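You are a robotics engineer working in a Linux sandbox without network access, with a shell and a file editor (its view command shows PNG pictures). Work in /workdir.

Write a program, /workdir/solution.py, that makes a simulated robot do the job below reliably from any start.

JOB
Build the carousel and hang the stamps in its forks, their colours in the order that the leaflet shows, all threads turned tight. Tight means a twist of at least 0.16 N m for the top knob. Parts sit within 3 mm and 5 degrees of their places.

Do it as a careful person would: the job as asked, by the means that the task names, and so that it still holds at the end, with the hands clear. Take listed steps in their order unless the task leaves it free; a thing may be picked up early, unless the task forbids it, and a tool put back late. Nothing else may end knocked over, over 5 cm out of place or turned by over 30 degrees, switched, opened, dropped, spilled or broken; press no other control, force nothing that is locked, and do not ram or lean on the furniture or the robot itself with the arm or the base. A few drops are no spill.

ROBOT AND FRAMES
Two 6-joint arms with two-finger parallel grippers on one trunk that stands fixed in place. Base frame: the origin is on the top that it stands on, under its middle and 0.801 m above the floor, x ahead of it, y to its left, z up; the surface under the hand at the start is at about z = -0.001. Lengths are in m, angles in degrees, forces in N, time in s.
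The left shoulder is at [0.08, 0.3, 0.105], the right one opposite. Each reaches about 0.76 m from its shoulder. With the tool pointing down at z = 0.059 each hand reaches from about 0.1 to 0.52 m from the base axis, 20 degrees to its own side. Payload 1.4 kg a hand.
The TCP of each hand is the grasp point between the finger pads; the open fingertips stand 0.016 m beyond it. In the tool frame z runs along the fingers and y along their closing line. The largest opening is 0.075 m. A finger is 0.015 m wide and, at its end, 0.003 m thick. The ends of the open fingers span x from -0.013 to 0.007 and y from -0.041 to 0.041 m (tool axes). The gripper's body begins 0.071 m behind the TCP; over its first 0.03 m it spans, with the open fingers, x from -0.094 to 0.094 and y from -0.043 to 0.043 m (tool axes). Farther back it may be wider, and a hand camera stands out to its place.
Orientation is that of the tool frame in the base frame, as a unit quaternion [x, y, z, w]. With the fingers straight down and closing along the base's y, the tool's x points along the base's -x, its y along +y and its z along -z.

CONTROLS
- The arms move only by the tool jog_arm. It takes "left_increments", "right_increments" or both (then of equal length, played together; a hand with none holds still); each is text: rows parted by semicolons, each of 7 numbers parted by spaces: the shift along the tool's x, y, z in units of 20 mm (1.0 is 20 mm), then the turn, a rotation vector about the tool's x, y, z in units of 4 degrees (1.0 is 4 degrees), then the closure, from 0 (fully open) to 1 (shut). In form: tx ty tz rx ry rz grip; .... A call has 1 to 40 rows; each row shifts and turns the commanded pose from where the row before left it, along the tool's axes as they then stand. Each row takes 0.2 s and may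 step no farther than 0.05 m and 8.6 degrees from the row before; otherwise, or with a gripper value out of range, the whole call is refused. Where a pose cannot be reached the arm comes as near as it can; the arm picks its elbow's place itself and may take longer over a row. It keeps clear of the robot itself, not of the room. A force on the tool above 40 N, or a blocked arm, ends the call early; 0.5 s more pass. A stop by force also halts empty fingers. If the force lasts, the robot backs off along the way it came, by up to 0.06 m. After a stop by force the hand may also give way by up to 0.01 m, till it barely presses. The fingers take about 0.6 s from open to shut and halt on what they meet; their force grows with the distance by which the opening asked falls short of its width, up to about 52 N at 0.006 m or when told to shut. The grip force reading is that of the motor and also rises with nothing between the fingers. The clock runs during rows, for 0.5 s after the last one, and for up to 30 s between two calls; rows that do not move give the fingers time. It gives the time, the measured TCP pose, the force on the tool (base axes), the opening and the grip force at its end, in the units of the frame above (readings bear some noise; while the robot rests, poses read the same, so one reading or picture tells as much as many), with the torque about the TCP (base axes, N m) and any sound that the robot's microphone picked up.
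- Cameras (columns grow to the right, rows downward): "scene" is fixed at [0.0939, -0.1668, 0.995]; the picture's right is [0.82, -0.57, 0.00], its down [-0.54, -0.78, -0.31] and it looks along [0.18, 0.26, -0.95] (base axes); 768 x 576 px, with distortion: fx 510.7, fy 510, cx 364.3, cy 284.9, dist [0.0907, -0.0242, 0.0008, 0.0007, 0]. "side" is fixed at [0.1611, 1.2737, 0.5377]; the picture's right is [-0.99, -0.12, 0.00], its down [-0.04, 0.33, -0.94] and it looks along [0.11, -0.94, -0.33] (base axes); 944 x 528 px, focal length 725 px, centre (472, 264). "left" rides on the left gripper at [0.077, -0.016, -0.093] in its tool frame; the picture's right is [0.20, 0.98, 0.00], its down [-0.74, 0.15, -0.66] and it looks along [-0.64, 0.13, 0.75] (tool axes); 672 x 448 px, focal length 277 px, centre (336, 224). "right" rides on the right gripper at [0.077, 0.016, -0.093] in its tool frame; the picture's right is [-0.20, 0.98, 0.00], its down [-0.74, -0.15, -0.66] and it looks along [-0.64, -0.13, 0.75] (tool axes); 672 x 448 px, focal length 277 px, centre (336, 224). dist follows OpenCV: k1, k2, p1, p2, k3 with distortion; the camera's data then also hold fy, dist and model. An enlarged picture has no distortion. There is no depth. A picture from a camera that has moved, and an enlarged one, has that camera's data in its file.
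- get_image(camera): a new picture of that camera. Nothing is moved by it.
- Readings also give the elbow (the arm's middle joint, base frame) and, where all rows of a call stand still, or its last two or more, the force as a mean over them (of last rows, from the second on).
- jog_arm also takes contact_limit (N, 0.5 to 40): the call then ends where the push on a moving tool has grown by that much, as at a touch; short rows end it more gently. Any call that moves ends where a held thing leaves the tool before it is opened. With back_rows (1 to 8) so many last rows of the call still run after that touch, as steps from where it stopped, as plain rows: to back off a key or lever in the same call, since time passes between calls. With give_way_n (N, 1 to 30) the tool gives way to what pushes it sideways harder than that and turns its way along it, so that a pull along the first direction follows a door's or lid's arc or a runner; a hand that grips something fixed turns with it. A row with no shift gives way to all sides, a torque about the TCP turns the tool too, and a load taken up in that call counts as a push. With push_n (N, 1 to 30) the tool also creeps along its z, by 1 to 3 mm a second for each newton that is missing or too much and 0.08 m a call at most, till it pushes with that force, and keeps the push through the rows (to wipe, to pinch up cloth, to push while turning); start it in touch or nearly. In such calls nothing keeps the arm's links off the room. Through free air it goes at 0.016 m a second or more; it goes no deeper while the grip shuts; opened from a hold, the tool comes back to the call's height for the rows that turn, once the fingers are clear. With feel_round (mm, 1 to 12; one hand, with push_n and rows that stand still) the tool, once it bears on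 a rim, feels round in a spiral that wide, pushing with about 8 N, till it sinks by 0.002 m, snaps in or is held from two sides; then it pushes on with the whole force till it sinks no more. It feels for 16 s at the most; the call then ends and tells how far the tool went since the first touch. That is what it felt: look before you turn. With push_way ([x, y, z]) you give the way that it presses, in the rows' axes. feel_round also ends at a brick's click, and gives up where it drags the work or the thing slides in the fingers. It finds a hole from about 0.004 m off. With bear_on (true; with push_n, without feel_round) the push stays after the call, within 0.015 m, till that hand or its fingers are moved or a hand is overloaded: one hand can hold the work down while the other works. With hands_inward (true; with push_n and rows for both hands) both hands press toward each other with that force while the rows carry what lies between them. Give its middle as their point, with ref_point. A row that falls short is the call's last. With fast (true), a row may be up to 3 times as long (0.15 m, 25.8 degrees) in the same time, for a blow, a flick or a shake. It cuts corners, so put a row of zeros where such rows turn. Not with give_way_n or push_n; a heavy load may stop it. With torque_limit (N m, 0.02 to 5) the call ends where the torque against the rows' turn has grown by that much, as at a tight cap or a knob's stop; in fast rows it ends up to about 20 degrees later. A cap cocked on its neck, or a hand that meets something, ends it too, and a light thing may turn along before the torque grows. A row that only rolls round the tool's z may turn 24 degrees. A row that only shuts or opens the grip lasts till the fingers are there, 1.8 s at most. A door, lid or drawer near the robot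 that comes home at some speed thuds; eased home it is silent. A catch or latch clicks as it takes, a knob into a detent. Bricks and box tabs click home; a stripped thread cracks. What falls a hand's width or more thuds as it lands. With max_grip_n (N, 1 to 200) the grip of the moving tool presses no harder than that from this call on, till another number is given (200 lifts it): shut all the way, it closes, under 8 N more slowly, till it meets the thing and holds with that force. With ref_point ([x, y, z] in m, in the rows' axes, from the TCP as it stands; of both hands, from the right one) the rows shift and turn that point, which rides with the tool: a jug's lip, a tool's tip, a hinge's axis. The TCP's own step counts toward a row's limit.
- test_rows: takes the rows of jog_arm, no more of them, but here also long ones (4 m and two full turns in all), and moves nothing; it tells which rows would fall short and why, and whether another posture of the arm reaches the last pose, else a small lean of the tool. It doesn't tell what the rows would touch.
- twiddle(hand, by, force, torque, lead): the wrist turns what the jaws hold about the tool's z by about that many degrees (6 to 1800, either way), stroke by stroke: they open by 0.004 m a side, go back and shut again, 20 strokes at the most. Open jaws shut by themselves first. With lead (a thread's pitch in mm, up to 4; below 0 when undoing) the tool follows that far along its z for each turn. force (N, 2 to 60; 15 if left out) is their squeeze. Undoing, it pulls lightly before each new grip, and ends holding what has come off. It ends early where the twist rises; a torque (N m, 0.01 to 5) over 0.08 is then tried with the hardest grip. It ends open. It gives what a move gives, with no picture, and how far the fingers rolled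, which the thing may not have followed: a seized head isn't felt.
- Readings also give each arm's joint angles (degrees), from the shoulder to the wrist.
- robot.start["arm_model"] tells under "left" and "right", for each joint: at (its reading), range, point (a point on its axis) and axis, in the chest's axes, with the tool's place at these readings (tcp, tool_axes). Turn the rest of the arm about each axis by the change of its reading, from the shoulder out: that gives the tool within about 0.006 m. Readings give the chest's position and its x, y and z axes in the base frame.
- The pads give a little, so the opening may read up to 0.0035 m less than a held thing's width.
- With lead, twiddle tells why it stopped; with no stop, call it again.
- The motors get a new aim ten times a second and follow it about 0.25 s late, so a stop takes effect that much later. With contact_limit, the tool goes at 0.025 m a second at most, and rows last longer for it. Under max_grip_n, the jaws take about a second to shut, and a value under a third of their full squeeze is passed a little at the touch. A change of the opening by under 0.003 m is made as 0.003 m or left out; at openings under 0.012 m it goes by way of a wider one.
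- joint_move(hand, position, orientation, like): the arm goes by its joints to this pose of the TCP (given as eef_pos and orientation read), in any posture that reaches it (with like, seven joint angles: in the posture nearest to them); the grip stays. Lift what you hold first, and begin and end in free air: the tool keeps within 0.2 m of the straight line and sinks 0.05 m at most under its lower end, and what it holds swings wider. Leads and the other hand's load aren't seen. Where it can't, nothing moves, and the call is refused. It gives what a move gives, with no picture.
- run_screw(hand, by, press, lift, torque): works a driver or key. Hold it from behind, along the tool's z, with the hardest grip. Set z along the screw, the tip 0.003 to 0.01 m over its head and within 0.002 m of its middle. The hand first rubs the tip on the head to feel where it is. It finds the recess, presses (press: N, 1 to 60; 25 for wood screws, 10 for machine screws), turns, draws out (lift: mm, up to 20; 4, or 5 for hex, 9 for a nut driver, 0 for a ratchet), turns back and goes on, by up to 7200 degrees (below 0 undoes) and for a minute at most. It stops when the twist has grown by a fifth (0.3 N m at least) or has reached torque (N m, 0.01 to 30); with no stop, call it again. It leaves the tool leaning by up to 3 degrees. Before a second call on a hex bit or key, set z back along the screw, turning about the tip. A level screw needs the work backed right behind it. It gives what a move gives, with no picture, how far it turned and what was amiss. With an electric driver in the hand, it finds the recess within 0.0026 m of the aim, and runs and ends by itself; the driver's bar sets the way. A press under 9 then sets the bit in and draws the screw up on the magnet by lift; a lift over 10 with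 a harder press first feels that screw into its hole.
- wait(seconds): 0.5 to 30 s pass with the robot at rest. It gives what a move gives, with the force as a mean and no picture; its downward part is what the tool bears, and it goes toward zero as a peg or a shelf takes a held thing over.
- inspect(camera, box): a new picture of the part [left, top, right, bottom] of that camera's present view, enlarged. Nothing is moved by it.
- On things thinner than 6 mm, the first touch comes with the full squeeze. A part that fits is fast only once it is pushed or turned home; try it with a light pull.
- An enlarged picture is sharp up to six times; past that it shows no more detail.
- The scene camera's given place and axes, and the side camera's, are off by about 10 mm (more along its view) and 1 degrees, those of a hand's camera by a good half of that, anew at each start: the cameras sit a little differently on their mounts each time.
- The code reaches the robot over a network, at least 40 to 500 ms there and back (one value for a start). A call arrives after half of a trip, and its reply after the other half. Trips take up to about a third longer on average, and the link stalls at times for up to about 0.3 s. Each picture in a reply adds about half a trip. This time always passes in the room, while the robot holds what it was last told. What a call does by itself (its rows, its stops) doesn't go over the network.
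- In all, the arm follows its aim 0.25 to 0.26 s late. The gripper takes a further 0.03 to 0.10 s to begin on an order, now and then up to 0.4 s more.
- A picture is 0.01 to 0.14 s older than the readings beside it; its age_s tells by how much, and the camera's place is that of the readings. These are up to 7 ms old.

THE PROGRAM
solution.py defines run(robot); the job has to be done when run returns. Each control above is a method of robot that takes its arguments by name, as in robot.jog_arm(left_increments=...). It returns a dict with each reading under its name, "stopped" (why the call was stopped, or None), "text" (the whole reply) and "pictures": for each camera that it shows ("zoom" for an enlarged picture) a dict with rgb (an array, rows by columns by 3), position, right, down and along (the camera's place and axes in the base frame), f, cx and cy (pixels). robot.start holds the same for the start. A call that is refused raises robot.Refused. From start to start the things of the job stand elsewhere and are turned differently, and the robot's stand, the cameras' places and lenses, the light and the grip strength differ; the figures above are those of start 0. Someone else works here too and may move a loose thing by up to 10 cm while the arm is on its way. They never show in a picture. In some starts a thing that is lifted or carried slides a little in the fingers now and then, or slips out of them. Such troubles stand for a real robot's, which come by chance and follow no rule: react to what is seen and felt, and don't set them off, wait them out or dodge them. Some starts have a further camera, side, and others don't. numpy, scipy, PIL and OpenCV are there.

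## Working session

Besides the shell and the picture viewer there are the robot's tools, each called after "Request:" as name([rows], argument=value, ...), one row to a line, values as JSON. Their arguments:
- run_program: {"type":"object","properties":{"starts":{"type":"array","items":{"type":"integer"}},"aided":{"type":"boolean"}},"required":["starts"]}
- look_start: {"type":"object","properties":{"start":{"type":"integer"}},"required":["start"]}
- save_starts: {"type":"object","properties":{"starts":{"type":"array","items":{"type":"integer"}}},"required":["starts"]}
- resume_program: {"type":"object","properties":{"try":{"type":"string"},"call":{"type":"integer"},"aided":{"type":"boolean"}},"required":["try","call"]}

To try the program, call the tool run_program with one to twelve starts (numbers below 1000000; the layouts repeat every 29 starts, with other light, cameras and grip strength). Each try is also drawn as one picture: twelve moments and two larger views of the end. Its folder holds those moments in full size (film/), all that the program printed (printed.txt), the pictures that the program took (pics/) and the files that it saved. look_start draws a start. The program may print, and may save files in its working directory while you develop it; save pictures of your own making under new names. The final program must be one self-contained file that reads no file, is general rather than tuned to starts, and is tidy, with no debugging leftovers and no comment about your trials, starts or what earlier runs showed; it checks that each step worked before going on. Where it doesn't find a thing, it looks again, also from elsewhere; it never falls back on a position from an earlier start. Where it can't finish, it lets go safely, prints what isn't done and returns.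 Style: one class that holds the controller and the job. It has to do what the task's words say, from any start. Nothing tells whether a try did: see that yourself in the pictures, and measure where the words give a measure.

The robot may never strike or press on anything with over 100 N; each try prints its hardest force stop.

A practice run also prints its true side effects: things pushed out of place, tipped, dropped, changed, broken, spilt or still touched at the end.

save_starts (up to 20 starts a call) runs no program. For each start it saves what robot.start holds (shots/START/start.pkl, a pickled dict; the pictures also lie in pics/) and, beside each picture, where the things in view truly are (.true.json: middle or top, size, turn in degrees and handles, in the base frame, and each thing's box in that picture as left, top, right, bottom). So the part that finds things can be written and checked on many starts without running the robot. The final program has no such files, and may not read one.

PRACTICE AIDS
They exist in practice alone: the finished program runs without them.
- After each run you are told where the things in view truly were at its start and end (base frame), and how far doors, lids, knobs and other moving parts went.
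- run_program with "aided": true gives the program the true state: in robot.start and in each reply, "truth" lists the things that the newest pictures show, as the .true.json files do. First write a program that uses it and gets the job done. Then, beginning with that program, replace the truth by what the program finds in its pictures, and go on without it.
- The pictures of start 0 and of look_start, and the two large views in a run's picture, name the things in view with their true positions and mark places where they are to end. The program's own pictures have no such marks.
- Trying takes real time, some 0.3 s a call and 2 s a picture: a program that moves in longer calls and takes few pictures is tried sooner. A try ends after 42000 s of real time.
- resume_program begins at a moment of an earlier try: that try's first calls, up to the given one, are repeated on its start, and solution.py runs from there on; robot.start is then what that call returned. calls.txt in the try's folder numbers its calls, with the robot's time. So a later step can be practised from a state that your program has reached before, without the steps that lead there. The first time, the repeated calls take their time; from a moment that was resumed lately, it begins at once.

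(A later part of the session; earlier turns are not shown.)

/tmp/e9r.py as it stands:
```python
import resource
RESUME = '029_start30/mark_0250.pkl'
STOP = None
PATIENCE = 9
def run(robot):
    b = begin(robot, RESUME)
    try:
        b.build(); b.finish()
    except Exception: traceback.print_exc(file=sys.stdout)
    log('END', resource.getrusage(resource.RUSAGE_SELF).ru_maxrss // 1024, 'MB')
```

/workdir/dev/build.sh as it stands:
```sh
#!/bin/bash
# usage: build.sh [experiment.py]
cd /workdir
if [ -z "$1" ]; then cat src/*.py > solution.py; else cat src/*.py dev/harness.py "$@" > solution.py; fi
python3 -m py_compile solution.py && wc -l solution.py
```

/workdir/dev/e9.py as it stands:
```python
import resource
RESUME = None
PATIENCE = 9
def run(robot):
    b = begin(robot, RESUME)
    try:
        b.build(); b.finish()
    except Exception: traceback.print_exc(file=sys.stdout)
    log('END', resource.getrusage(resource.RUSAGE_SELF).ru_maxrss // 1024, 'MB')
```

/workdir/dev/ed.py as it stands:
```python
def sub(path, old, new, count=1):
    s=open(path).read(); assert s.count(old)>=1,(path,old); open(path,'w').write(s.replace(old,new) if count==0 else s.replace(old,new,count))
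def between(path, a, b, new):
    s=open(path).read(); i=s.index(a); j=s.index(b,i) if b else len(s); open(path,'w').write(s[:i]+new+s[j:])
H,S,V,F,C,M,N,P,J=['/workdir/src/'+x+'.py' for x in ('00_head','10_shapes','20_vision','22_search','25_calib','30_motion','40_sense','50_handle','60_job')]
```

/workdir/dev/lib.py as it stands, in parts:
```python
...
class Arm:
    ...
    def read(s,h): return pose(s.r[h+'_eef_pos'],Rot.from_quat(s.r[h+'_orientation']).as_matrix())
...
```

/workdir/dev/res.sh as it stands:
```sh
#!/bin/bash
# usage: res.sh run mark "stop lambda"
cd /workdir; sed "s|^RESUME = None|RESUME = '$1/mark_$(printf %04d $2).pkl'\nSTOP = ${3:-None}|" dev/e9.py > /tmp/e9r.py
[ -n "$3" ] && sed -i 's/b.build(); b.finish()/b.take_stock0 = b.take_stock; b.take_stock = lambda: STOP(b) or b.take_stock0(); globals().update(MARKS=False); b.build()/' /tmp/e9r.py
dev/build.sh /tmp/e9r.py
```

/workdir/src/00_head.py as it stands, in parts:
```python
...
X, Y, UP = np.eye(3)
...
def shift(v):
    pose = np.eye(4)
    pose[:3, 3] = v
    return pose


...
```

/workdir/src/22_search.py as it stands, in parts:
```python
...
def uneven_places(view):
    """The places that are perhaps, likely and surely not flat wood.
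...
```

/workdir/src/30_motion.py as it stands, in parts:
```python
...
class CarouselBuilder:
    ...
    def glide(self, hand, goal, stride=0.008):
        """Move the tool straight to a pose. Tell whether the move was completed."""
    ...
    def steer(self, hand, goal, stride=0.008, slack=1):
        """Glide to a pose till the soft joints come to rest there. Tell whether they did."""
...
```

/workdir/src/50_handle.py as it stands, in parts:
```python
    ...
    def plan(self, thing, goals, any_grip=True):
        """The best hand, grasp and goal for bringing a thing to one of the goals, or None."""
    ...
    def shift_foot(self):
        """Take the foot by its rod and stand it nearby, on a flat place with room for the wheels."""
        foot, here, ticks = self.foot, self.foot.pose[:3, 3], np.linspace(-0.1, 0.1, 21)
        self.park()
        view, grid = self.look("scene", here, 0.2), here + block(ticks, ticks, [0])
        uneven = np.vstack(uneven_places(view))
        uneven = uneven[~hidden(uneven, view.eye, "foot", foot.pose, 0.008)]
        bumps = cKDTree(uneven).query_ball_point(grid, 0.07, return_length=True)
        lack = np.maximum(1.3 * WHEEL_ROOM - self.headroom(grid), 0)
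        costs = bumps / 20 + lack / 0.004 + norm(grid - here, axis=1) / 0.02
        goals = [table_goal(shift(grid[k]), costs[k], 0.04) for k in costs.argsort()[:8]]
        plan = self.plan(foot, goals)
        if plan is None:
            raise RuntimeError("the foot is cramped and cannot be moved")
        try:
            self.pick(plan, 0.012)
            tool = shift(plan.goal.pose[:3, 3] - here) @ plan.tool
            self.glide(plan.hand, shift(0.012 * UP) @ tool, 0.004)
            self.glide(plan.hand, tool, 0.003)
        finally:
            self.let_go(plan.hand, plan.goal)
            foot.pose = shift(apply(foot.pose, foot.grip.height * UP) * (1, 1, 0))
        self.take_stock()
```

View /tmp/m.jpg

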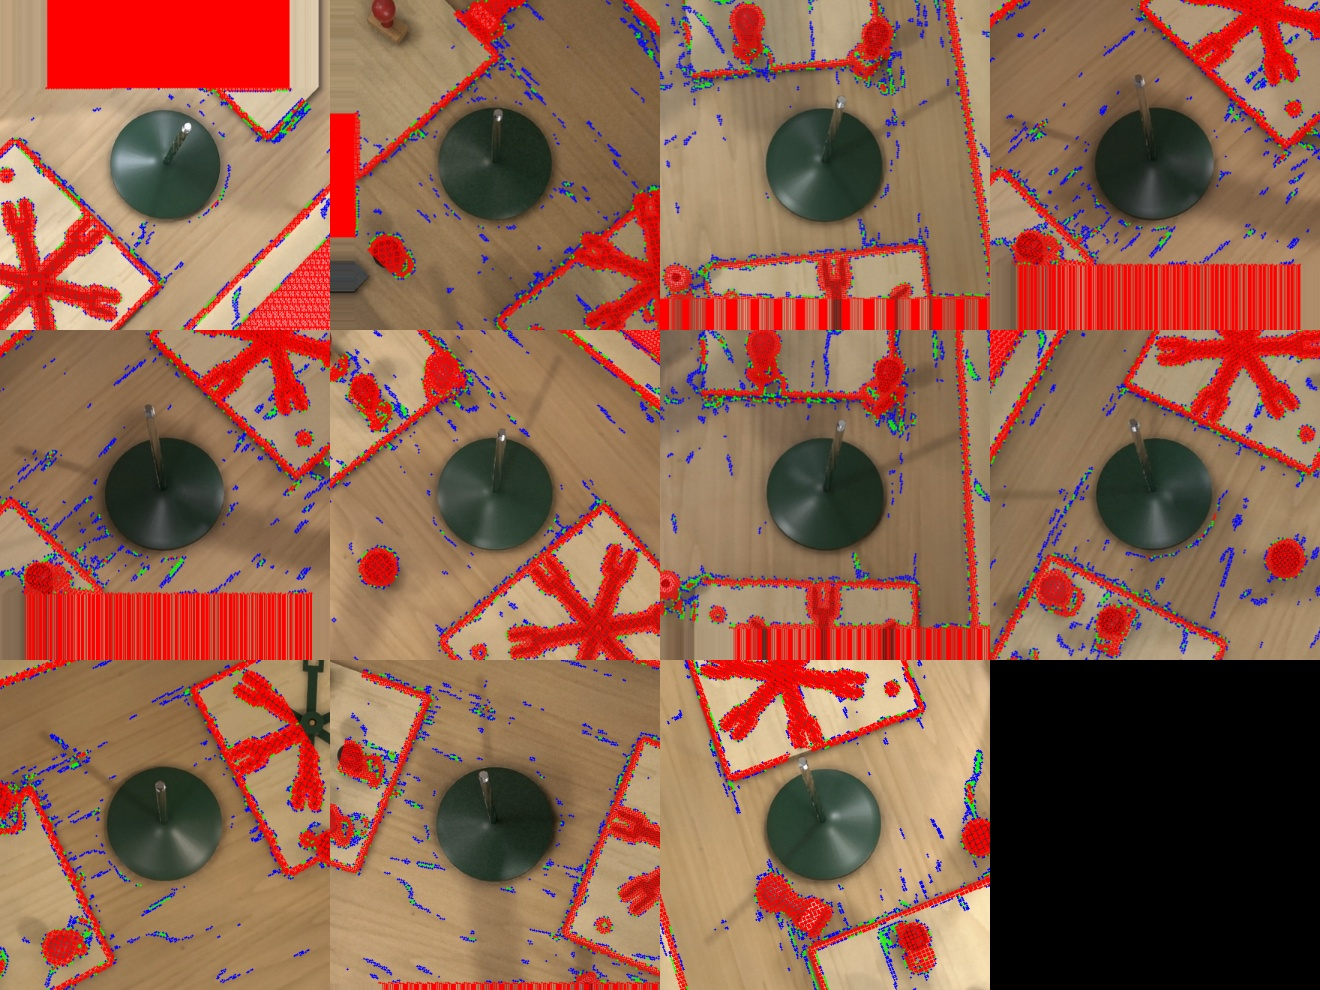

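```bash
cd /workdir && cat > /tmp/e.py <<'EOF'
exec(open('/workdir/dev/ed.py').read())
sub(P,"uneven = np.vstack(uneven_places(view))","uneven = uneven_places(view)[2]")
sub(P,"costs = bumps / 20 +","costs = np.sqrt(bumps) +")
sub(P,"query_ball_point(grid, 0.07,","query_ball_point(grid, 0.066,")
EOF
python3 /tmp/e.py; dev/res.sh 037_start100 268 "lambda b: len(b.fitted())>2"
```

```text
2614 solution.py
```

Request:
resume_program(try="037_start100", call=268)

```text
start 100: the program ran to its end; ended at 546 s after 249 calls; force stops 0; side effects: none; picture: runs/038_start100/film.png
truly, at the start (base frame, m): carousel foot middle [0.306, 0.223, 0.094], turned -85.0 degrees; spacer tube middle [0.171, 0.083, 0.025], turned 139.0 degrees; large wheel middle [0.338, 0.038, 0.008], turned -80.0 degrees; office stamp middle [0.263, 0.431, 0.033], turned -52.0 degrees; office stamp middle [0.295, 0.514, 0.033], turned -80.0 degrees; office stamp middle [0.215, 0.573, 0.033], turned -80.0 degrees; office stamp middle [0.165, 0.542, 0.033], turned 1.0 degrees; office stamp middle [0.174, 0.419, 0.033], turned -80.0 degrees; office stamp middle [0.346, 0.344, 0.033], turned -128.0 degrees; spacer tube middle [0.248, -0.14, 0.033], turned -66.0 degrees; small wheel middle [0.395, -0.112, 0.008], turned -80.0 degrees; office stamp middle [0.282, 0.585, 0.033], turned -80.0 degrees; office stamp middle [0.161, 0.49, 0.033], turned -80.0 degrees; office stamp middle [0.216, 0.349, 0.033], turned -87.0 degrees; office stamp middle [0.244, 0.498, 0.033], turned -154.0 degrees; top knob middle [0.184, 0.013, 0.007], turned 166.0 degrees
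truly, at the end (base frame, m): carousel foot middle [0.282, 0.206, 0.094], turned -84.0 degrees; spacer tube middle [0.171, 0.083, 0.025], turned 139.0 degrees; large wheel middle [0.282, 0.206, 0.09], turned -52.0 degrees; office stamp middle [0.263, 0.431, 0.033], turned -52.0 degrees; office stamp middle [0.295, 0.514, 0.033], turned -80.0 degrees; office stamp middle [0.215, 0.573, 0.033], turned -80.0 degrees; office stamp middle [0.238, 0.261, 0.069], turned -142.0 degrees; office stamp middle [0.174, 0.419, 0.033], turned -80.0 degrees; office stamp middle [0.346, 0.344, 0.033], turned -128.0 degrees; spacer tube middle [0.283, 0.205, 0.047], turned -64.0 degrees; small wheel middle [0.395, -0.112, 0.008], turned -80.0 degrees; office stamp middle [0.282, 0.585, 0.033], turned -80.0 degrees; office stamp middle [0.161, 0.49, 0.033], turned -80.0 degrees; office stamp middle [0.216, 0.349, 0.033], turned -87.0 degrees; office stamp middle [0.244, 0.498, 0.033], turned -154.0 degrees; top knob middle [0.184, 0.013, 0.007], turned 166.0 degrees
```

```bash
cd /workdir && grep -v "find .*stamp True" runs/038*/log.txt | cut -c1-170 | head -50
```

```text
[269 t0 c1] PICK foot left cost 5.0 grip 170/16 pick -20/42 place -20/42 [349. 235. 168.] [291. 194.  -0.] 0
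[273 t303 c1]  see foot [0.67] [ 1.  -0.7 -1.6 -0.   0.5  0. ]
[275 t305 c1]  see foot [0.66] [ 1.6 -0.1 -0.2  0.2  0.6  0. ]
[279 t309 c2]  see foot [0.78] [ 3.1 -0.9 -0.3 -0.5  0.9 -0.2]
[310 t328 c9] find large wheel True (array([336.12,  37.48,  14.6 ]), 0)
[311 t328 c9] find small wheel True (array([ 393.64, -111.84,   15.15]), 0)
[312 t328 c10] find tube True (array([ 246.2 , -140.44,   39.51]), 0)
[313 t328 c10] find tube True (array([169.47,  81.83,  36.87]), 0)
[314 t328 c10] find knob True (array([183.05,  12.32,  16.57]), 0)
[364 t328 c15] PICK tube left cost 4.5 grip 57/16 pick -60/57 place -58/57 [ 245. -137.   65.] [281. 206.  23.] 0
[369 t365 c16]  see tube [0.82] [ 1.6 -2.5  3.3 -0.2  0.3  0. ]
[372 t369 c16]  see tube [0.78] [ 0.4 -0.5  0.1  0.1  0.2  0.2]
[379 t376 c16]  see tube [0.77] [ 0.5  0.2  0.6  0.2 -0.4 -1. ]
[385 t390 c17]  rod [  2.7   1.9 225.4] lean 0.5 [0.73, 0.0, 0.85, 0.6]
[388 t392 c17]  rod [ -1.8  -0.5 211.9] lean 0.2 [0.77, 0.69, 0.8, 0.67]
[391 t394 c17]  rod [ -1.2  -0.4 211.3] lean 0.2 [0.78, 0.65, 0.81, 0.68]
[396 t398 c18]  rod [  0.6   0.3 212.2] lean 0.2 [0.78, 0.7, 0.81, 0.66]
[401 t403 c18]  down 199 True [0.9, -0.1, 0.4, 1.1, 0.0]
[403 t403 c18]  rod [ -0.6   0.6 198. ] lean 0.3 [0.78, 0.96, 0.81, 0.74]
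[407 t408 c18]  down 188 True [-0.0, 0.3, 0.1, 0.0]
[420 t422 c18]  down 23 True [-0.0, 1.8, 2.1, 2.1, 1.4, 1.2, 1.1, 1.3, 0.5, 0.9, 0.3, 0.3, 1.2]
[423 t425 c18]  onrod [0.77]
[423 t425 c19] PICK large wheel left cost 4.6 grip 14/16 pick -40/42 place -13/42 [333.  40.  26.] [281. 207. 126.] 0
[429 t441 c20]  see large wheel [0.75] [ 2.  -2.1  1.3 -0.5 -0.1  0.2]
[431 t444 c20]  see large wheel [0.84] [-0.4  0.   0.5 -0.   0.1 -0. ]
[437 t451 c21]  see large wheel [0.82] [-0.  -0.1 -0.1 -0.2 -0.   0. ]
[443 t464 c22]  rod [ -1.3  -1.1 227.2] lean 0.8 [0.81, 0.81, 0.67, 0.7]
[449 t470 c23]  rod [  0.8   1.4 211.4] lean 0.0 [0.81, 0.83, 0.71, 0.78]
[455 t474 c24]  rod [ -0.2  -0.5 211.3] lean 0.2 [0.79, 0.8, 0.73, 0.78]
[460 t481 c24]  down 199 True [-0.8, -0.1, 0.6, 1.4, 1.5]
[462 t481 c25]  rod [ -0.7   0.  199.9] lean 0.5 [0.82, 0.95, 0.72, 0.76]
[467 t488 c25]  down 188 True [1.2, 2.2, 0.5, 0.7, 0.2]
[473 t494 c25]  down 127 True [-0.0, 0.3, 0.5, 1.0, 1.1, 1.8]
[476 t498 c26]  onrod [0.82]
[488 t498 c27] PICK green stamp left cost 2.1 grip 60/16 pick 90/28 place -53/28 [163. 539.  69.] [236. 262.  44.] 0
[494 t515 c27]  see green stamp [0.79] [-0.4  0.1  3.2  0.3  0.2  0.4]
[496 t517 c27]  see green stamp [0.79] [-0.6  0.5 -0.1 -0.1  0.1  0.1]
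[503 t525 c28]  see green stamp [0.8] [ 0.1  0.5  0.5  0.4  0.2 -0.6]
[506 t532 c29]  fork [34.9  1.4 12.5] [-0.3  0.8  0.1] [0.78, 0.8]
[508 t534 c30]  fork [25.7  0.9  8.5] [-0.1 -0.1 -0.2] [0.8, 0.8]
[512 t539 c31]  fork [ 3.3 -0.2  8.1] [-0.3 -0.3 -0.2] [0.82, 0.76]
[517 t546 c31]  fork [-1.4 -0.4 -0.6] [-0.1  0.4 -0.1] [0.8, 0.78]
[517 t546 c31] END 362 MB
```

```bash
cd /workdir && dev/FT 038_start100 left 275 286
```

```text
276 t306.5 [0.3546, 0.2343, 0.161] F[-0.5, 0.2, 1.4] T[-0.02, 0.08, -0.02] w0.0241 [10.4, -21.7, 0.0, 121.2, 38.6, 84.3, -6.8]
277 t307.5 [0.3545, 0.2338, 0.1604] F[-1.2, 1.8, 0.4] T[-0.06, 0.08, -0.13] w0.0078 [10.5, -21.6, 0.0, 121.2, 38.7, 84.3, -6.6]
278 t308.8 [0.3432, 0.2368, 0.1621] F[-2.4, 1.6, -11.9] T[-0.05, -0.17, 0.0] w0.0078 [10.8, -21.2, 0.0, 119.0, 43.9, 85.3, -6.4]
280 t313.6 [0.2801, 0.2027, 0.1639] F[3.6, 0.1, -6.7] T[-0.09, -0.07, -0.01] w0.0078 [26.8, -32.0, 0.0, 124.1, 49.9, 95.8, 5.6]
281 t315.1 [0.2858, 0.2011, 0.1625] F[-3.3, 5.3, 9.6] T[-0.16, 0.35, -0.11] w0.0078 [27.1, -33.0, 0.0, 126.0, 46.5, 96.6, 5.6]
282 t316.2 [0.2918, 0.1975, 0.164] F[0.3, 1.7, 2.3] T[0.1, 0.06, 0.0] w0.0178 [27.0, -32.9, 0.0, 126.4, 44.4, 96.3, 5.5]
283 t318.8 [0.257, 0.2102, 0.2032] F[0.8, 0.3, -3.2] T[-0.02, -0.09, -0.02] w0.0178 [29.3, -38.6, 0.0, 119.4, 57.1, 98.1, 7.0]
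285 t326.6 [-0.2429, 0.6297, 0.2203] F[2.2, -2.0, -2.7] T[0.01, -0.01, 0.07] w0.0459 [-132.8, 26.0, 0.0, 52.5, 71.0, 89.4, -0.1]
```

```bash
cd /workdir && cat > /tmp/e.py <<'EOF'
exec(open('/workdir/dev/ed.py').read())
sub(P,'''            self.glide(plan.hand, shift(0.012 * UP) @ tool, 0.004)
            self.glide(plan.hand, tool, 0.003)
''','''            self.steer(plan.hand, shift(0.003 * UP) @ tool, 0.004)
            self.glide(plan.hand, shift(-0.003 * UP) @ tool, 0.002)
''')
EOF
python3 /tmp/e.py; dev/res.sh 037_start100 268 "lambda b: b.foot.moves>0"
```

```text
2614 solution.py
```

Request:
resume_program(try="037_start100", call=268)

```text
start 100: the program ran to its end; ended at 321 s after 18 calls; force stops 0; side effects: none; picture: runs/039_start100/film.png
truly, at the start (base frame, m): carousel foot middle [0.306, 0.223, 0.094], turned -85.0 degrees; spacer tube middle [0.171, 0.083, 0.025], turned 139.0 degrees; large wheel middle [0.338, 0.038, 0.008], turned -80.0 degrees; office stamp middle [0.263, 0.431, 0.033], turned -52.0 degrees; office stamp middle [0.295, 0.514, 0.033], turned -80.0 degrees; office stamp middle [0.215, 0.573, 0.033], turned -80.0 degrees; office stamp middle [0.165, 0.542, 0.033], turned 1.0 degrees; office stamp middle [0.174, 0.419, 0.033], turned -80.0 degrees; office stamp middle [0.346, 0.344, 0.033], turned -128.0 degrees; spacer tube middle [0.248, -0.14, 0.033], turned -66.0 degrees; small wheel middle [0.395, -0.112, 0.008], turned -80.0 degrees; office stamp middle [0.282, 0.585, 0.033], turned -80.0 degrees; office stamp middle [0.161, 0.49, 0.033], turned -80.0 degrees; office stamp middle [0.216, 0.349, 0.033], turned -87.0 degrees; office stamp middle [0.244, 0.498, 0.033], turned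 -154.0 degrees; top knob middle [0.184, 0.013, 0.007], turned 166.0 degrees
truly, at the end (base frame, m): carousel foot middle [0.285, 0.197, 0.094], turned -83.0 degrees; spacer tube middle [0.171, 0.083, 0.025], turned 139.0 degrees; large wheel middle [0.338, 0.038, 0.008], turned -80.0 degrees; office stamp middle [0.263, 0.431, 0.033], turned -52.0 degrees; office stamp middle [0.295, 0.514, 0.033], turned -80.0 degrees; office stamp middle [0.215, 0.573, 0.033], turned -80.0 degrees; office stamp middle [0.165, 0.542, 0.033], turned 1.0 degrees; office stamp middle [0.174, 0.419, 0.033], turned -80.0 degrees; office stamp middle [0.346, 0.344, 0.033], turned -128.0 degrees; spacer tube middle [0.248, -0.14, 0.033], turned -66.0 degrees; small wheel middle [0.395, -0.112, 0.008], turned -80.0 degrees; office stamp middle [0.282, 0.585, 0.033], turned -80.0 degrees; office stamp middle [0.161, 0.49, 0.033], turned -80.0 degrees; office stamp middle [0.216, 0.349, 0.033], turned -87.0 degrees; office stamp middle [0.244, 0.498, 0.033], turned -154.0 degrees; top knob middle [0.184, 0.013, 0.007], turned 166.0 degrees
```

```bash
cd /workdir && cat runs/039*/log.txt | cut -c1-170; dev/FT 039_start100 left 276 290
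```

```text
[269 t0 c1] PICK foot left cost 5.0 grip 170/16 pick -20/42 place -20/42 [349. 235. 168.] [291. 194.  -0.] 0
[273 t303 c1]  see foot [0.71] [ 1.2 -0.7 -1.7 -0.   0.6  0. ]
[275 t305 c1]  see foot [0.7] [ 1.3 -0.  -0.   0.2  0.4 -0. ]
[279 t309 c2]  see foot [0.74] [ 4.2 -0.8  0.6 -1.4 -4.6 -0.1]
[286 t321 c2] END 165 MB
276 t306.4 [0.3539, 0.2343, 0.1614] F[-0.9, 0.8, 2.4] T[0.02, 0.09, -0.05] w0.0241 [10.6, -22.0, 0.0, 121.5, 38.5, 84.6, -6.6]
277 t307.5 [0.3541, 0.2343, 0.1609] F[-1.6, 1.5, 0.4] T[-0.12, 0.15, -0.11] w0.0078 [10.5, -21.9, 0.0, 121.4, 38.5, 84.4, -6.6]
278 t308.6 [0.3441, 0.2368, 0.1622] F[-3.6, 0.9, -10.3] T[0.02, -0.26, 0.0] w0.0078 [10.5, -21.1, 0.0, 119.0, 43.7, 84.7, -6.9]
280 t313.4 [0.2939, 0.2002, 0.1646] F[3.0, 3.6, 0.7] T[-0.07, 0.2, -0.11] w0.0078 [26.9, -32.4, 0.0, 126.0, 44.6, 97.1, 5.1]
281 t314.2 [0.2921, 0.1991, 0.1642] F[2.9, 1.6, -3.1] T[-0.05, -0.03, 0.01] w0.0078 [26.8, -32.6, 0.0, 126.1, 44.8, 96.5, 5.4]
282 t315.1 [0.2897, 0.1971, 0.1639] F[4.7, -0.8, -4.7] T[0.02, -0.16, 0.04] w0.0078 [27.3, -32.7, 0.0, 126.0, 45.2, 96.3, 5.7]
283 t316.0 [0.2857, 0.1956, 0.1631] F[-1.0, 3.9, -10.4] T[-0.09, -0.16, -0.02] w0.0078 [27.3, -32.7, 0.0, 125.9, 46.2, 95.4, 6.2]
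284 t317.2 [0.2857, 0.1956, 0.1619] F[-4.3, 2.5, 9.1] T[0.08, 0.18, 0.05] w0.0078 [27.1, -33.6, 0.0, 127.0, 45.1, 95.1, 6.0]
285 t318.3 [0.2924, 0.1906, 0.1656] F[1.9, -1.5, 2.1] T[0.1, 0.04, 0.05] w0.0178 [27.1, -33.4, 0.0, 127.0, 42.9, 94.4, 6.0]
286 t321.0 [0.2592, 0.2006, 0.2106] F[0.3, 0.0, 0.3] T[0.03, -0.06, 0.01] w0.0178 [28.2, -40.0, 0.0, 119.8, 54.4, 94.1, 6.8]
```

```bash
cd /workdir && ls && cat dev/build.sh && wc -l src/*.py && ls runs | tail -12
```

```text
__pycache__
dev
pics
runs
shots
solution.py
src
start0
#!/bin/bash
# usage: build.sh [experiment.py]
cd /workdir
if [ -z "$1" ]; then cat src/*.py > solution.py; else cat src/*.py dev/harness.py "$@" > solution.py; fi
python3 -m py_compile solution.py && wc -l solution.py
   300 src/00_head.py
   205 src/10_shapes.py
   197 src/20_vision.py
   365 src/22_search.py
   130 src/25_calib.py
   304 src/30_motion.py
   262 src/40_sense.py
   523 src/50_handle.py
   197 src/60_job.py
  2483 total
035_start92
036_start100
036_start88
036_start90
036_start94
037_start100
037_start119
037_start63
037_start95
037_start99
038_start100
039_start100
```

```bash
cd /workdir && cat src/00_head.py src/60_job.py
```

```text
"""Build the stamp carousel and hang the stamps in the order that the leaflet shows.

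The program calibrates its cameras and arms against each other, finds the parts
with the scene camera, reads the leaflet and then takes the leaflet's steps in
order. Every grasp and every fit is guided and checked by matching the parts'
outlines in the pictures of the two hand cameras.

Lengths are in metres and angles in degrees; the shapes are drawn in millimetres.
A pose is a 4 x 4 matrix in the base frame.
"""
import re
from collections import Counter
from contextlib import contextmanager, suppress
from functools import lru_cache, partial
from itertools import combinations, product
from types import SimpleNamespace as Record

import cv2
import numpy as np
from numpy.linalg import inv, norm
from scipy.optimize import linear_sum_assignment
from scipy.sparse.csgraph import dijkstra
from scipy.spatial import ConvexHull, cKDTree
from scipy.spatial.distance import cdist
from scipy.spatial.transform import Rotation

MM = 0.001
X, Y, UP = np.eye(3)

# The robot.
SIDE = {"left": 1, "right": -1}
OTHER = {"left": "right", "right": "left"}
JOINT_RANGE = np.array([[-148, 148], [-88, 118], [28, 175], [-88, 88], [2, 178], [-118, 118]])
UPPER_ARM, FOREARM, FOREARM_BEND, WRIST = 0.264, 0.2523, 13.76, 0.0741
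TOOL_SIDE, TOOL_LENGTH = 0.044, 0.1663
STIFFNESS = np.array([5, 5, 5, 0.24, 0.24, 0.24])  # N m for each degree
FULL_OPENING, IDLE_OPENING = 0.075, 0.046
SPREAD, NARROW, RELEASE = 0.016, 0.01, 0.009
FINGERTIPS = np.array([0.002, 0, 0.012])
SCENE_DOUBT = [0.012] * 3 + [1] * 3
HAND_DOUBT = [0.006] * 3 + [0.6] * 3 + [1, 1, 1, 3, 3, 3] + [0.004] * 3 + [0.3] * 3
SAG = [0, 1, 0, 0, 0, 0]
JOINT_PLAY = [0.07, 0.07, 0.07, 0.12, 0.12, 0.2]
VIEW_DOUBT = [0.0015] * 3 + [0.25] * 3
PARKING = ((132, 0.45, 0.22, 30), (80, 0.33, 0.22, 28))
CARRYING = (62, 0.33, 0.22, 28)
OUTLOOKS = ((0.2, 0.19, 14), (0.22, 0.28, 36))
MARGIN, FINGER_LEEWAY = 0.015, 0.004
BLOCKING_FORCE = 22  # N
WAYPOINTS = ((0.2, 0.2, 25), (0.24, 0.3, 48), (0.3, 0.34, 62))

# The kit.
BOARD, PEGS = 0.008, 0.026
BOSS, SHOULDER, ROD_TOP = 0.022, 0.194, 0.207
TUBE, HUB, PLATE = 0.068, 0.018, 0.0026
UNDER_HEAD, WHEEL_ROOM = 0.0484, 0.102
ROCKING, RIGHTING = 2.2, 15
TIGHT = 0.16  # N m
PARTS = [("large wheel", "bottle green"), ("small wheel", "bottle green"), ("tube", "steel"),
         ("tube", "steel"), ("knob", "black")]
STACK = {"tube": TUBE, "large wheel": HUB, "small wheel": HUB, "knob": 0}
STEPS = (["tube", "large wheel"] + ["large stamp"] * 6 + ["tube", "small wheel", "knob"]
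         + ["small stamp"] * 4)
FORKS = {"large wheel": 6, "small wheel": 4}
FORK_RADIUS = {"large wheel": 0.072, "small wheel": 0.041}
STAMP_PAINTS = {"red": (165, 56, 48), "orange": (205, 112, 48), "yellow": (208, 172, 56),
                "green": (70, 122, 72), "blue": (60, 90, 142), "black": (48, 45, 43),
                "white": (212, 204, 198), "purple": (100, 72, 124), "teal": (62, 130, 130),
                "pink": (210, 142, 152)}
PAINTS = {**STAMP_PAINTS, "bottle green": (45, 62, 48), "steel": (140, 138, 138)}
GREYS = ("black", "white", "steel")
WOOD, PAPER = (180, 150, 112), (215, 212, 196)

# For each kind of thing: the turn after which it looks the same, the height and radius of the
# spot by which it is first noticed, and the ways in which it lies when it has fallen over.
KINDS = {
    "foot": Record(period=0, spot=0.012, radius=0.05, sure=0.47, falls=[]),
    "tube": Record(period=0, spot=0.065, radius=0.008, sure=0.5, falls=[(X, 90)]),
    "knob": Record(period=0, spot=0.022, radius=0.015, sure=0.62, falls=[(X, 71), (X, 90), (X, 180)]),
    "large wheel": Record(period=60, spot=0.009, radius=0.045, sure=0.55, falls=[]),
    "small wheel": Record(period=90, spot=0.009, radius=0.045, sure=0.55, falls=[]),
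    "large stamp": Record(period=180, spot=0.057, radius=0.012, sure=0.5, falls=[(X, 88), (Y, 100)]),
    "small stamp": Record(period=180, spot=0.057, radius=0.012, sure=0.5, falls=[(X, 88), (Y, 92.5)]),
}

# How each kind is held: the height on it and its width there, the place of that point in the
# tool's frame, and the tool's tilts, the best first.
STEEP, SHALLOW = (14, 0, -14), (0, 0, 0.008)
GRIPS = {
    "foot": Record(height=0.17, width=0.008, point=(-0.003, 0, 0), tilts=(42, 35, 50, 28)),
    "tube": Record(height=0.057, width=0.018, point=(0, 0, 0.004), tilts=(57, 50, 42, 28)),
    "knob": Record(height=0.023, width=0.0296, point=(-0.001, 0, 0.004), tilts=(40, 30, 47)),
    "large wheel": Record(height=0.0145, width=0.024, point=(0.001, 0, 0.007), tilts=(42, 35, 28)),
    "small wheel": Record(height=0.0145, width=0.024, point=(0.001, 0, 0.007), tilts=(35, 42, 28)),
    "large stamp": Record(height=0.0595, width=0.024, point=SHALLOW, tilts=(28, 38, 48)),
    "small stamp": Record(height=0.0595, width=0.024, point=SHALLOW, tilts=(38, 28, 48)),
}
OTHER_HEIGHTS = {"tube": [0.04], "large stamp": [0.056, 0.01], "small stamp": [0.056, 0.01]}
LYING_TILTS = (-27, 40, -23, 32, -14, 14, 0)
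LYING_TURNS = (0, 12, -12, 24, -24, 36, -36, 48, -48)
WIGGLES = ((-0.5, 0), (-1.5, 0), (0.5, 0), (-0.7, 1), (-0.7, -1), (-2.5, 0), (-1.8, 1.2), (-1.8, -1.2),
           (0.6, 1.2), (0.6, -1.2), (1.5, 0))
RAISED, SEATED = 0.009, -0.001
PATIENCE = 16

# The pictures.
FAINT_EDGE, EDGE_DOUBT = 0.025, 0.00015
DIRECTIONS = 12
SEEN, CLEARLY_SEEN = 0.42, 0.62
DEPTHS = (0, -0.006, 0.006)
MATCH_DOUBT = [0.0001] * 3 + [0.1] * 3
PLAY_ON_ROD = [0.0002] * 3 + [1, 1, 100]
RESTING = [0.006] * 3 + [0.7, 0.7, 6]


# ---------------------------------------------------------------------- poses

def unit(v):
    v = np.asarray(v, float)
    return v / np.maximum(norm(v, axis=-1, keepdims=True), 1e-12)


def wrap(angle, period=360):
    return (angle + period / 2) % period - period / 2


def bearing(v):
    return np.degrees(np.arctan2(v[1], v[0]))


def heading(angle):
    return np.array([np.cos(np.radians(angle)), np.sin(np.radians(angle)), 0])


def shift(v):
    pose = np.eye(4)
    pose[:3, 3] = v
    return pose


def turn(axis, angle, about=(0, 0, 0)):
    """A turn about an axis through a point."""
    pose = np.eye(4)
    pose[:3, :3] = cv2.Rodrigues(unit(axis) * np.radians(angle))[0]
    pose[:3, 3] = about - pose[:3, :3] @ about
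    return pose


def apply(pose, points):
    return np.asarray(points) @ pose[:3, :3].T + pose[:3, 3]


def nudge(pose, step):
    """The pose shifted by step[:3] and turned on the spot by the rotation vector step[3:]."""
    return shift(step[:3]) @ turn(step[3:], norm(step[3:]), pose[:3, 3]) @ pose


def offset(pose, goal):
    """The step by which nudge takes the pose to the goal."""
    spin = Rotation.from_matrix(goal[:3, :3] @ pose[:3, :3].T).as_rotvec(degrees=True)
    return np.r_[goal[:3, 3] - pose[:3, 3], spin]


def leverage(arm):
    """The matrix that turns a small step of a body into that of a point so far from it."""
    matrix = np.eye(6)
    matrix[:3, 3:] = np.radians(np.cross(np.eye(3), arm)).T
    return matrix


def lean(pose):
    return np.degrees(np.arccos(np.clip(pose[2, 2], -1, 1)))


def is_lying(pose):
    return 40 < lean(pose) < 140


def is_aslant(pose):
    return 4 < lean(pose) < 176


def upright(pose):
    """The pose turned by the shortest way till its z points up."""
    return turn(np.cross(pose[:3, 2], UP), lean(pose), pose[:3, 3]) @ pose


def tool_pose(point, facing, tilt, roll=0):
    """The tool at a point, facing a bearing, its fingers raised by tilt from straight down."""
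    return shift(point) @ turn(UP, facing) @ turn(Y, 180 - tilt) @ turn(UP, roll)


def withdrawn(tool, back, up):
    """The tool, or each of an array of tools, moved level against the way it faces, and up."""
    moved = tool.copy()
    moved[..., :3, 3] += back * unit(np.cross(UP, tool[..., :3, 1])) + up * UP
    return moved


def obliqueness(tools, entries):
    """The cost of tools that do not face the way in from a level entry, and so see it badly."""
    ways = unit(entries * (1, 1, 0))
    aslant = norm(ways, axis=-1) - (unit(np.cross(UP, tools[..., :3, 1])) * ways).sum(-1)
    return np.where(aslant < 1.2, 4 * aslant + 10 * aslant ** 2, np.inf)


def table_goal(pose, cost, back=0.01):
    return Record(pose=pose, cost=cost, spin=0, entry=0.04 * UP, exit=(back, 0.04))


def picking_path(tool):
    """The tool's poses for a grasp: hovering over all that stands, before the thing and at it."""
    before = tool @ shift(-0.024 * UP)
    return [shift(np.clip(0.14 - before[2, 3], 0.01, 0.06) * UP) @ before, before, tool]


# ----------------------------------------------------------------- kinematics

def arm_base(hand):
    return np.array([0.06, 0.3 * SIDE[hand], 0.105])


def arm_frames(hand, joints):
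    """The frame at each joint, with the tool's pose last, and the joints' axes."""
    side, pose, frames, axes = SIDE[hand], shift(arm_base(hand)), [], []
    links = [(-side * UP, 0.02 * X), (Y, UPPER_ARM * UP),
             (Y, apply(turn(Y, -FOREARM_BEND), FOREARM * UP)), (Y, WRIST * UP),
             (-side * X, 0 * X), (-side * UP, TOOL_SIDE * X + TOOL_LENGTH * UP)]
    for (axis, link), angle in zip(links, joints - np.array([0, 0, 0, 0, 90, 0])):
        pose = pose @ turn(axis, angle)
        frames.append(pose)
        axes.append(pose[:3, :3] @ axis)
        pose = pose @ shift(link)
    return np.array(frames + [pose]), np.array(axes)


def arm_joints(hand, pose):
    """The six joint angles that bring the tool to a pose, or to each of an array of poses."""
    side = SIDE[hand]
    wrist = (shift(-arm_base(hand)) @ pose @ (-TOOL_SIDE, 0, -TOOL_LENGTH, 1)).T
    swing = np.arctan2(wrist[1], wrist[0])
    x, y, up = np.swapaxes(pose.T[:3, :3], 0, 1)
    out, left = x * np.cos(swing) + y * np.sin(swing), y * np.cos(swing) - x * np.sin(swing)
    pitch, yaw = np.arctan2(out[2], -up[2]), np.arcsin(np.clip(left[2], -1, 1))
    reach = np.hypot(wrist[0], wrist[1]) - 0.02 - WRIST * np.sin(pitch)
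    height = wrist[2] + WRIST * np.cos(pitch)
    fold = (reach ** 2 + height ** 2 - UPPER_ARM ** 2 - FOREARM ** 2) / (2 * UPPER_ARM * FOREARM)
    bend = np.arccos(np.clip(fold, -1, 1))
    shoulder = np.arctan2(reach, height) - np.arctan2(FOREARM * np.sin(bend),
                                                      UPPER_ARM + FOREARM * np.cos(bend))
    elbow = bend + np.radians(FOREARM_BEND)
    back = -out * np.cos(pitch) - up * np.sin(pitch)
    return wrap(np.degrees([-side * swing, shoulder, elbow, np.pi - pitch - shoulder - elbow,
                            np.pi / 2 + side * yaw, side * np.arctan2(back[1], back[0])])).T


def joint_margin(joints):
    return np.minimum(joints - JOINT_RANGE[:, 0], JOINT_RANGE[:, 1] - joints).min(-1)


def strain(joints, leeway=0):
    """How awkward a posture is; without bound where it is out of the joints' range."""
    margin = np.minimum(joint_margin(joints), (joints[..., 2] - JOINT_RANGE[2, 0]) / 2.5) + leeway
    terms = [np.maximum(joints[..., 1] - 15, 0) / 25, (joints[..., 4] - 90) / 60, joints[..., 5] / 100,
             np.maximum(14 - margin, 0) / 6]
    return np.where(margin > 5, np.square(terms).sum(0), np.inf)


def posture(hand, outward, reach, height, tilt):
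    """The joints with the arm swung outward by an angle and the tool so far out, up and tilted."""
    way = outward * SIDE[hand]
    place = arm_base(hand) * (1, 1, 0) + reach * heading(way) + height * UP
    return arm_joints(hand, tool_pose(place, way, tilt))


def parked(hand):
    return posture(hand, *PARKING[0])


def pressing(hand, joints, force):
    """The aim at which the soft joints stay in a posture and press straight down with a force."""
    frames, axes = arm_frames(hand, joints)
    return joints - force * np.cross(axes, frames[-1, :3, 3] - frames[:6, :3, 3])[:, 2] / STIFFNESS


def travel(start, end):
    """About how far the hand moves from one posture to another."""
    return norm(np.radians(end - start) * (0.35, 0.4, 0.35, 0.25, 0.17, 0.12), axis=-1)


def steps_through(hand, postures):
    """The tool's steps, each in its own axes, from posture to posture."""
    poses = [arm_frames(hand, joints)[0][-1] for joints in postures]
    return np.array([offset(np.eye(4), inv(a) @ b) for a, b in zip(poses, poses[1:])])


def increments(hand, steps, opening):
    """The steps as the argument that jog_arm and test_rows take."""
    rows = [(*step[:3] / 0.02, *step[3:] / 4, 1 - opening / FULL_OPENING) for step in steps]
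    return {hand + "_increments": "; ".join(" ".join(f"{value:.5f}" for value in row) for row in rows)}

    # --------------------------------------------------------------------- the job

    def prepare(self):
        """Calibrate, read the leaflet and find the kit."""
        points = self.calibrate()
        self.machines = machines_in(self.look("scene", 0.4 * X, 0.7))
        self.order = self.read_leaflet(points)
        for wheel, colours in self.order.items():
            for colour in colours:
                self.new_thing(wheel.replace("wheel", "stamp"), colour)
        for kind, paint in PARTS:
            self.new_thing(kind, paint)
        self.take_stock()

    def shows(self, view, thing):
        """Whether a view shows a thing where it is believed to be; None if that place is hidden."""
        match = self.match(view, thing)
        painted = has_its_paint(view, thing, match.pose, self.screens(view, thing))
        return painted and bool(match.score > SEEN)

    def find_turn(self, view, wheel):
        """Turn the belief about a wheel till it, with its stamps, agrees best with a view."""
        def merit(angle):
            with self.supposing(wheel, self.foot, self.pose_of(wheel) @ turn(UP, angle)):
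                guesses = [(thing, *rough_match(view, thing.kind, self.pose_of(thing), (), 0.004))
                           for thing in [wheel] + self.held_by(wheel)]
            return 0.1 * (abs(angle) < 20) + sum(score * (1 + bool(has_its_paint(view, thing, pose)))
                                                 for thing, score, pose in guesses)

        wheel.pose = upright(wheel.pose) @ turn(UP, max(range(-180, 180, 3), key=merit))

    def review_carousel(self):
        """Find the carousel and the turn of its wheels anew. Return what seems gone from it."""
        wheels = [thing for thing in self.fitted() if thing.kind in FORKS]
        for _ in range(2):
            middle = apply(self.foot.pose, 0.1 * UP)
            view = self.look("scene", middle, 0.125)
            for wheel in wheels:
                self.find_turn(view, wheel)
            seen = self.measure(["scene"], None, [self.foot] + wheels, middle, 0.125)
            if seen or not self.find(self.foot, self.tiles()):
                break
            self.foot.pose = shift(self.foot.pose[:3, 3] * (1, 1, 0))
        return [thing for thing in self.fitted() if (thing.doubtful and not self.shows(view, thing))
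                or ("stamp" in thing.kind and self.shows(view, thing) is False)]

    def outlooks(self):
        """Sets of views of the work top: the scene camera's, then those of the hands' cameras."""
        for berth in PARKING:
            self.park(berth)
            yield self.tiles()
        for hand, outward in product(SIDE, (55, 20, -15, -50)):
            self.rest(OTHER[hand])
            postures = [posture(hand, outward, *shape) for shape in OUTLOOKS]
            joints = next((joints for joints in postures if self.route(hand, joints)
                           and self.clearance(hand, joints, self.obstacles(hand)) > 0.03), None)
            if joints is not None and not self.load(hand):
                self.go(hand, joints, FULL_OPENING)
                base, way = arm_base(hand) * (1, 1, 0), heading(outward * SIDE[hand])
                yield [self.look(hand, base + reach * way, 0.15) for reach in (0.2, 0.33, 0.48)]

    def take_stock(self):
        """Find the carousel and all loose things anew.

        A thing that is hidden counts as being where it was last seen, unless it was missed there.
        """
        self.park()
        before = {thing.number: thing.pose for thing in self.known()
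                  if not (thing.holder or thing.misses) and thing.pose[2, 3] < BOARD + PEGS}
        sought = self.loose() + self.review_carousel()
        for thing in self.loose():
            thing.pose = None
        for views in self.outlooks():
            sought = [thing for thing in sought if not self.find(thing, views)]
            for thing in list(sought):
                pose = before.get(thing.number)
                if pose is not None and self.allows(thing, apply(pose, KINDS[thing.kind].spot * UP)):
                    thing.pose = pose
                    sought.remove(thing)
            if views[0].camera == "scene":
                self.note_pegs(views)
            if all(thing.holder and not thing.doubtful for thing in sought):
                break
        for thing in sought:
            thing.misses = thing.misses[-1:]
        self.unseen, self.floor, self.caution = sought, PEGS, 0
        self.unchecked = sorted(self.known(), key=lambda thing: not is_lying(thing.pose))

    def steps_left(self):
        steps = list(STEPS)
        for thing in self.fitted():
            steps.remove(thing.kind)
        return steps

    def fit_one(self, kind):
        """Take the next action that brings a thing of a kind nearer to its place."""
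        things = [thing for thing in self.known() if thing.kind == kind and thing not in self.fitted()]
        loads = list(filter(None, map(self.load, SIDE)))
        if not things:
            raise RuntimeError(f"a {kind} is nowhere to be seen")
        plans = [self.plan(thing, self.goals(thing)) for thing in loads or things if thing in things]
        plan = min(filter(None, plans), key=lambda plan: plan.cost, default=None)
        if plan is None:
            moved = any(self.set_aside(thing, thing in things) for thing in loads or things)
            if not (moved or any(map(self.make_room, loads or things))):
                raise RuntimeError(f"the {things[0].name} cannot be brought to its place")
        elif plan.goal.spin:
            spins = [int(np.clip(plan.goal.spin, -most, most)) for most in (90, 60, 30)]
            if not any(self.lead_round(self.held_by(plan.goal.wheel), spin) for spin in spins):
                raise RuntimeError(f"the {plan.goal.wheel.name} cannot be turned")
        elif not loads:
            self.pick(plan)
        elif kind in STACK:
            self.slide_on(plan.thing, plan.goal)
        else:
            self.hang(plan.thing, plan.goal)

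    def settle_doubt(self, thing):
        """Look again at a part on the rod, or set a hanging stamp straight."""
        if thing.kind in STACK:
            for hand in SIDE:
                self.watch(hand, self.rod_top())
            self.confirm_on_rod(list(SIDE), thing)
        elif not self.lead_round([thing], 0):
            thing.doubtful = False

    def tidy_up(self):
        """Move a thing that lies, is cramped or would get out of reach. Tell whether there was one."""
        while self.unchecked and not any(map(self.load, SIDE)):
            thing = self.unchecked.pop(0)
            if thing.holder or thing.kind in FORKS or thing.moves > 3:
                continue
            if thing is self.foot:
                if len(self.fitted()) < 2 and self.headroom(thing.pose[:3, 3]) < WHEEL_ROOM:
                    thing.moves += 1
                    self.shift_foot()
                    return True
            elif is_lying(thing.pose) or not self.stays_in_reach(thing):
                thing.moves += 1
                if self.set_aside(thing):
                    self.unchecked.insert(0, thing)
                    return True
        return False

    def act(self):
        """Take the next action. Tell whether there was anything left to do."""
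        doubtful = [thing for thing in self.fitted() if thing.doubtful]
        if not self.order:
            self.prepare()
        elif doubtful:
            self.settle_doubt(doubtful[0])
        elif self.part("knob") in self.fitted() and not self.tight:
            self.screw_down()
        elif not self.steps_left():
            return False
        elif not self.tidy_up():
            self.fit_one(self.steps_left()[0])
        return True

    def build(self):
        """Work through the leaflet's steps. Take stock after any trouble, and at the end."""
        actions, unsure = Counter(), False
        while max(actions.values(), default=0) < PATIENCE:
            actions[len(self.steps_left())] += 1
            try:
                if unsure and self.order:
                    self.take_stock()
                busy = self.act()
                if unsure and not busy:
                    return
                unsure = not busy
            except self.troubles as trouble:
                print(f"Looking again: {trouble}.")
                unsure = True
                for arm in self.arms.values():
                    arm.setbacks.append(arm.errand)

    def finish(self):
        """Put down what is still held, move the hands clear and tell what is not done."""
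        for hand in SIDE:
            with suppress(*self.troubles):
                if self.load(hand):
                    self.set_aside(self.load(hand))
            with suppress(*self.troubles):
                self.rest(hand)
        undone = [f"{count} x {kind} not fitted" for kind, count in Counter(self.steps_left()).items()]
        undone += [f"the {thing.name} is not surely in its place" for thing in self.fitted()
                   if thing.doubtful or thing in self.unseen]
        undone += ["the knob is not tight"] * (not self.tight)
        print("Not done: " + "; ".join(undone) + "." if undone else "The carousel is built and filled.")


def run(robot):
    builder = CarouselBuilder(robot)
    builder.build()
    builder.finish()
```

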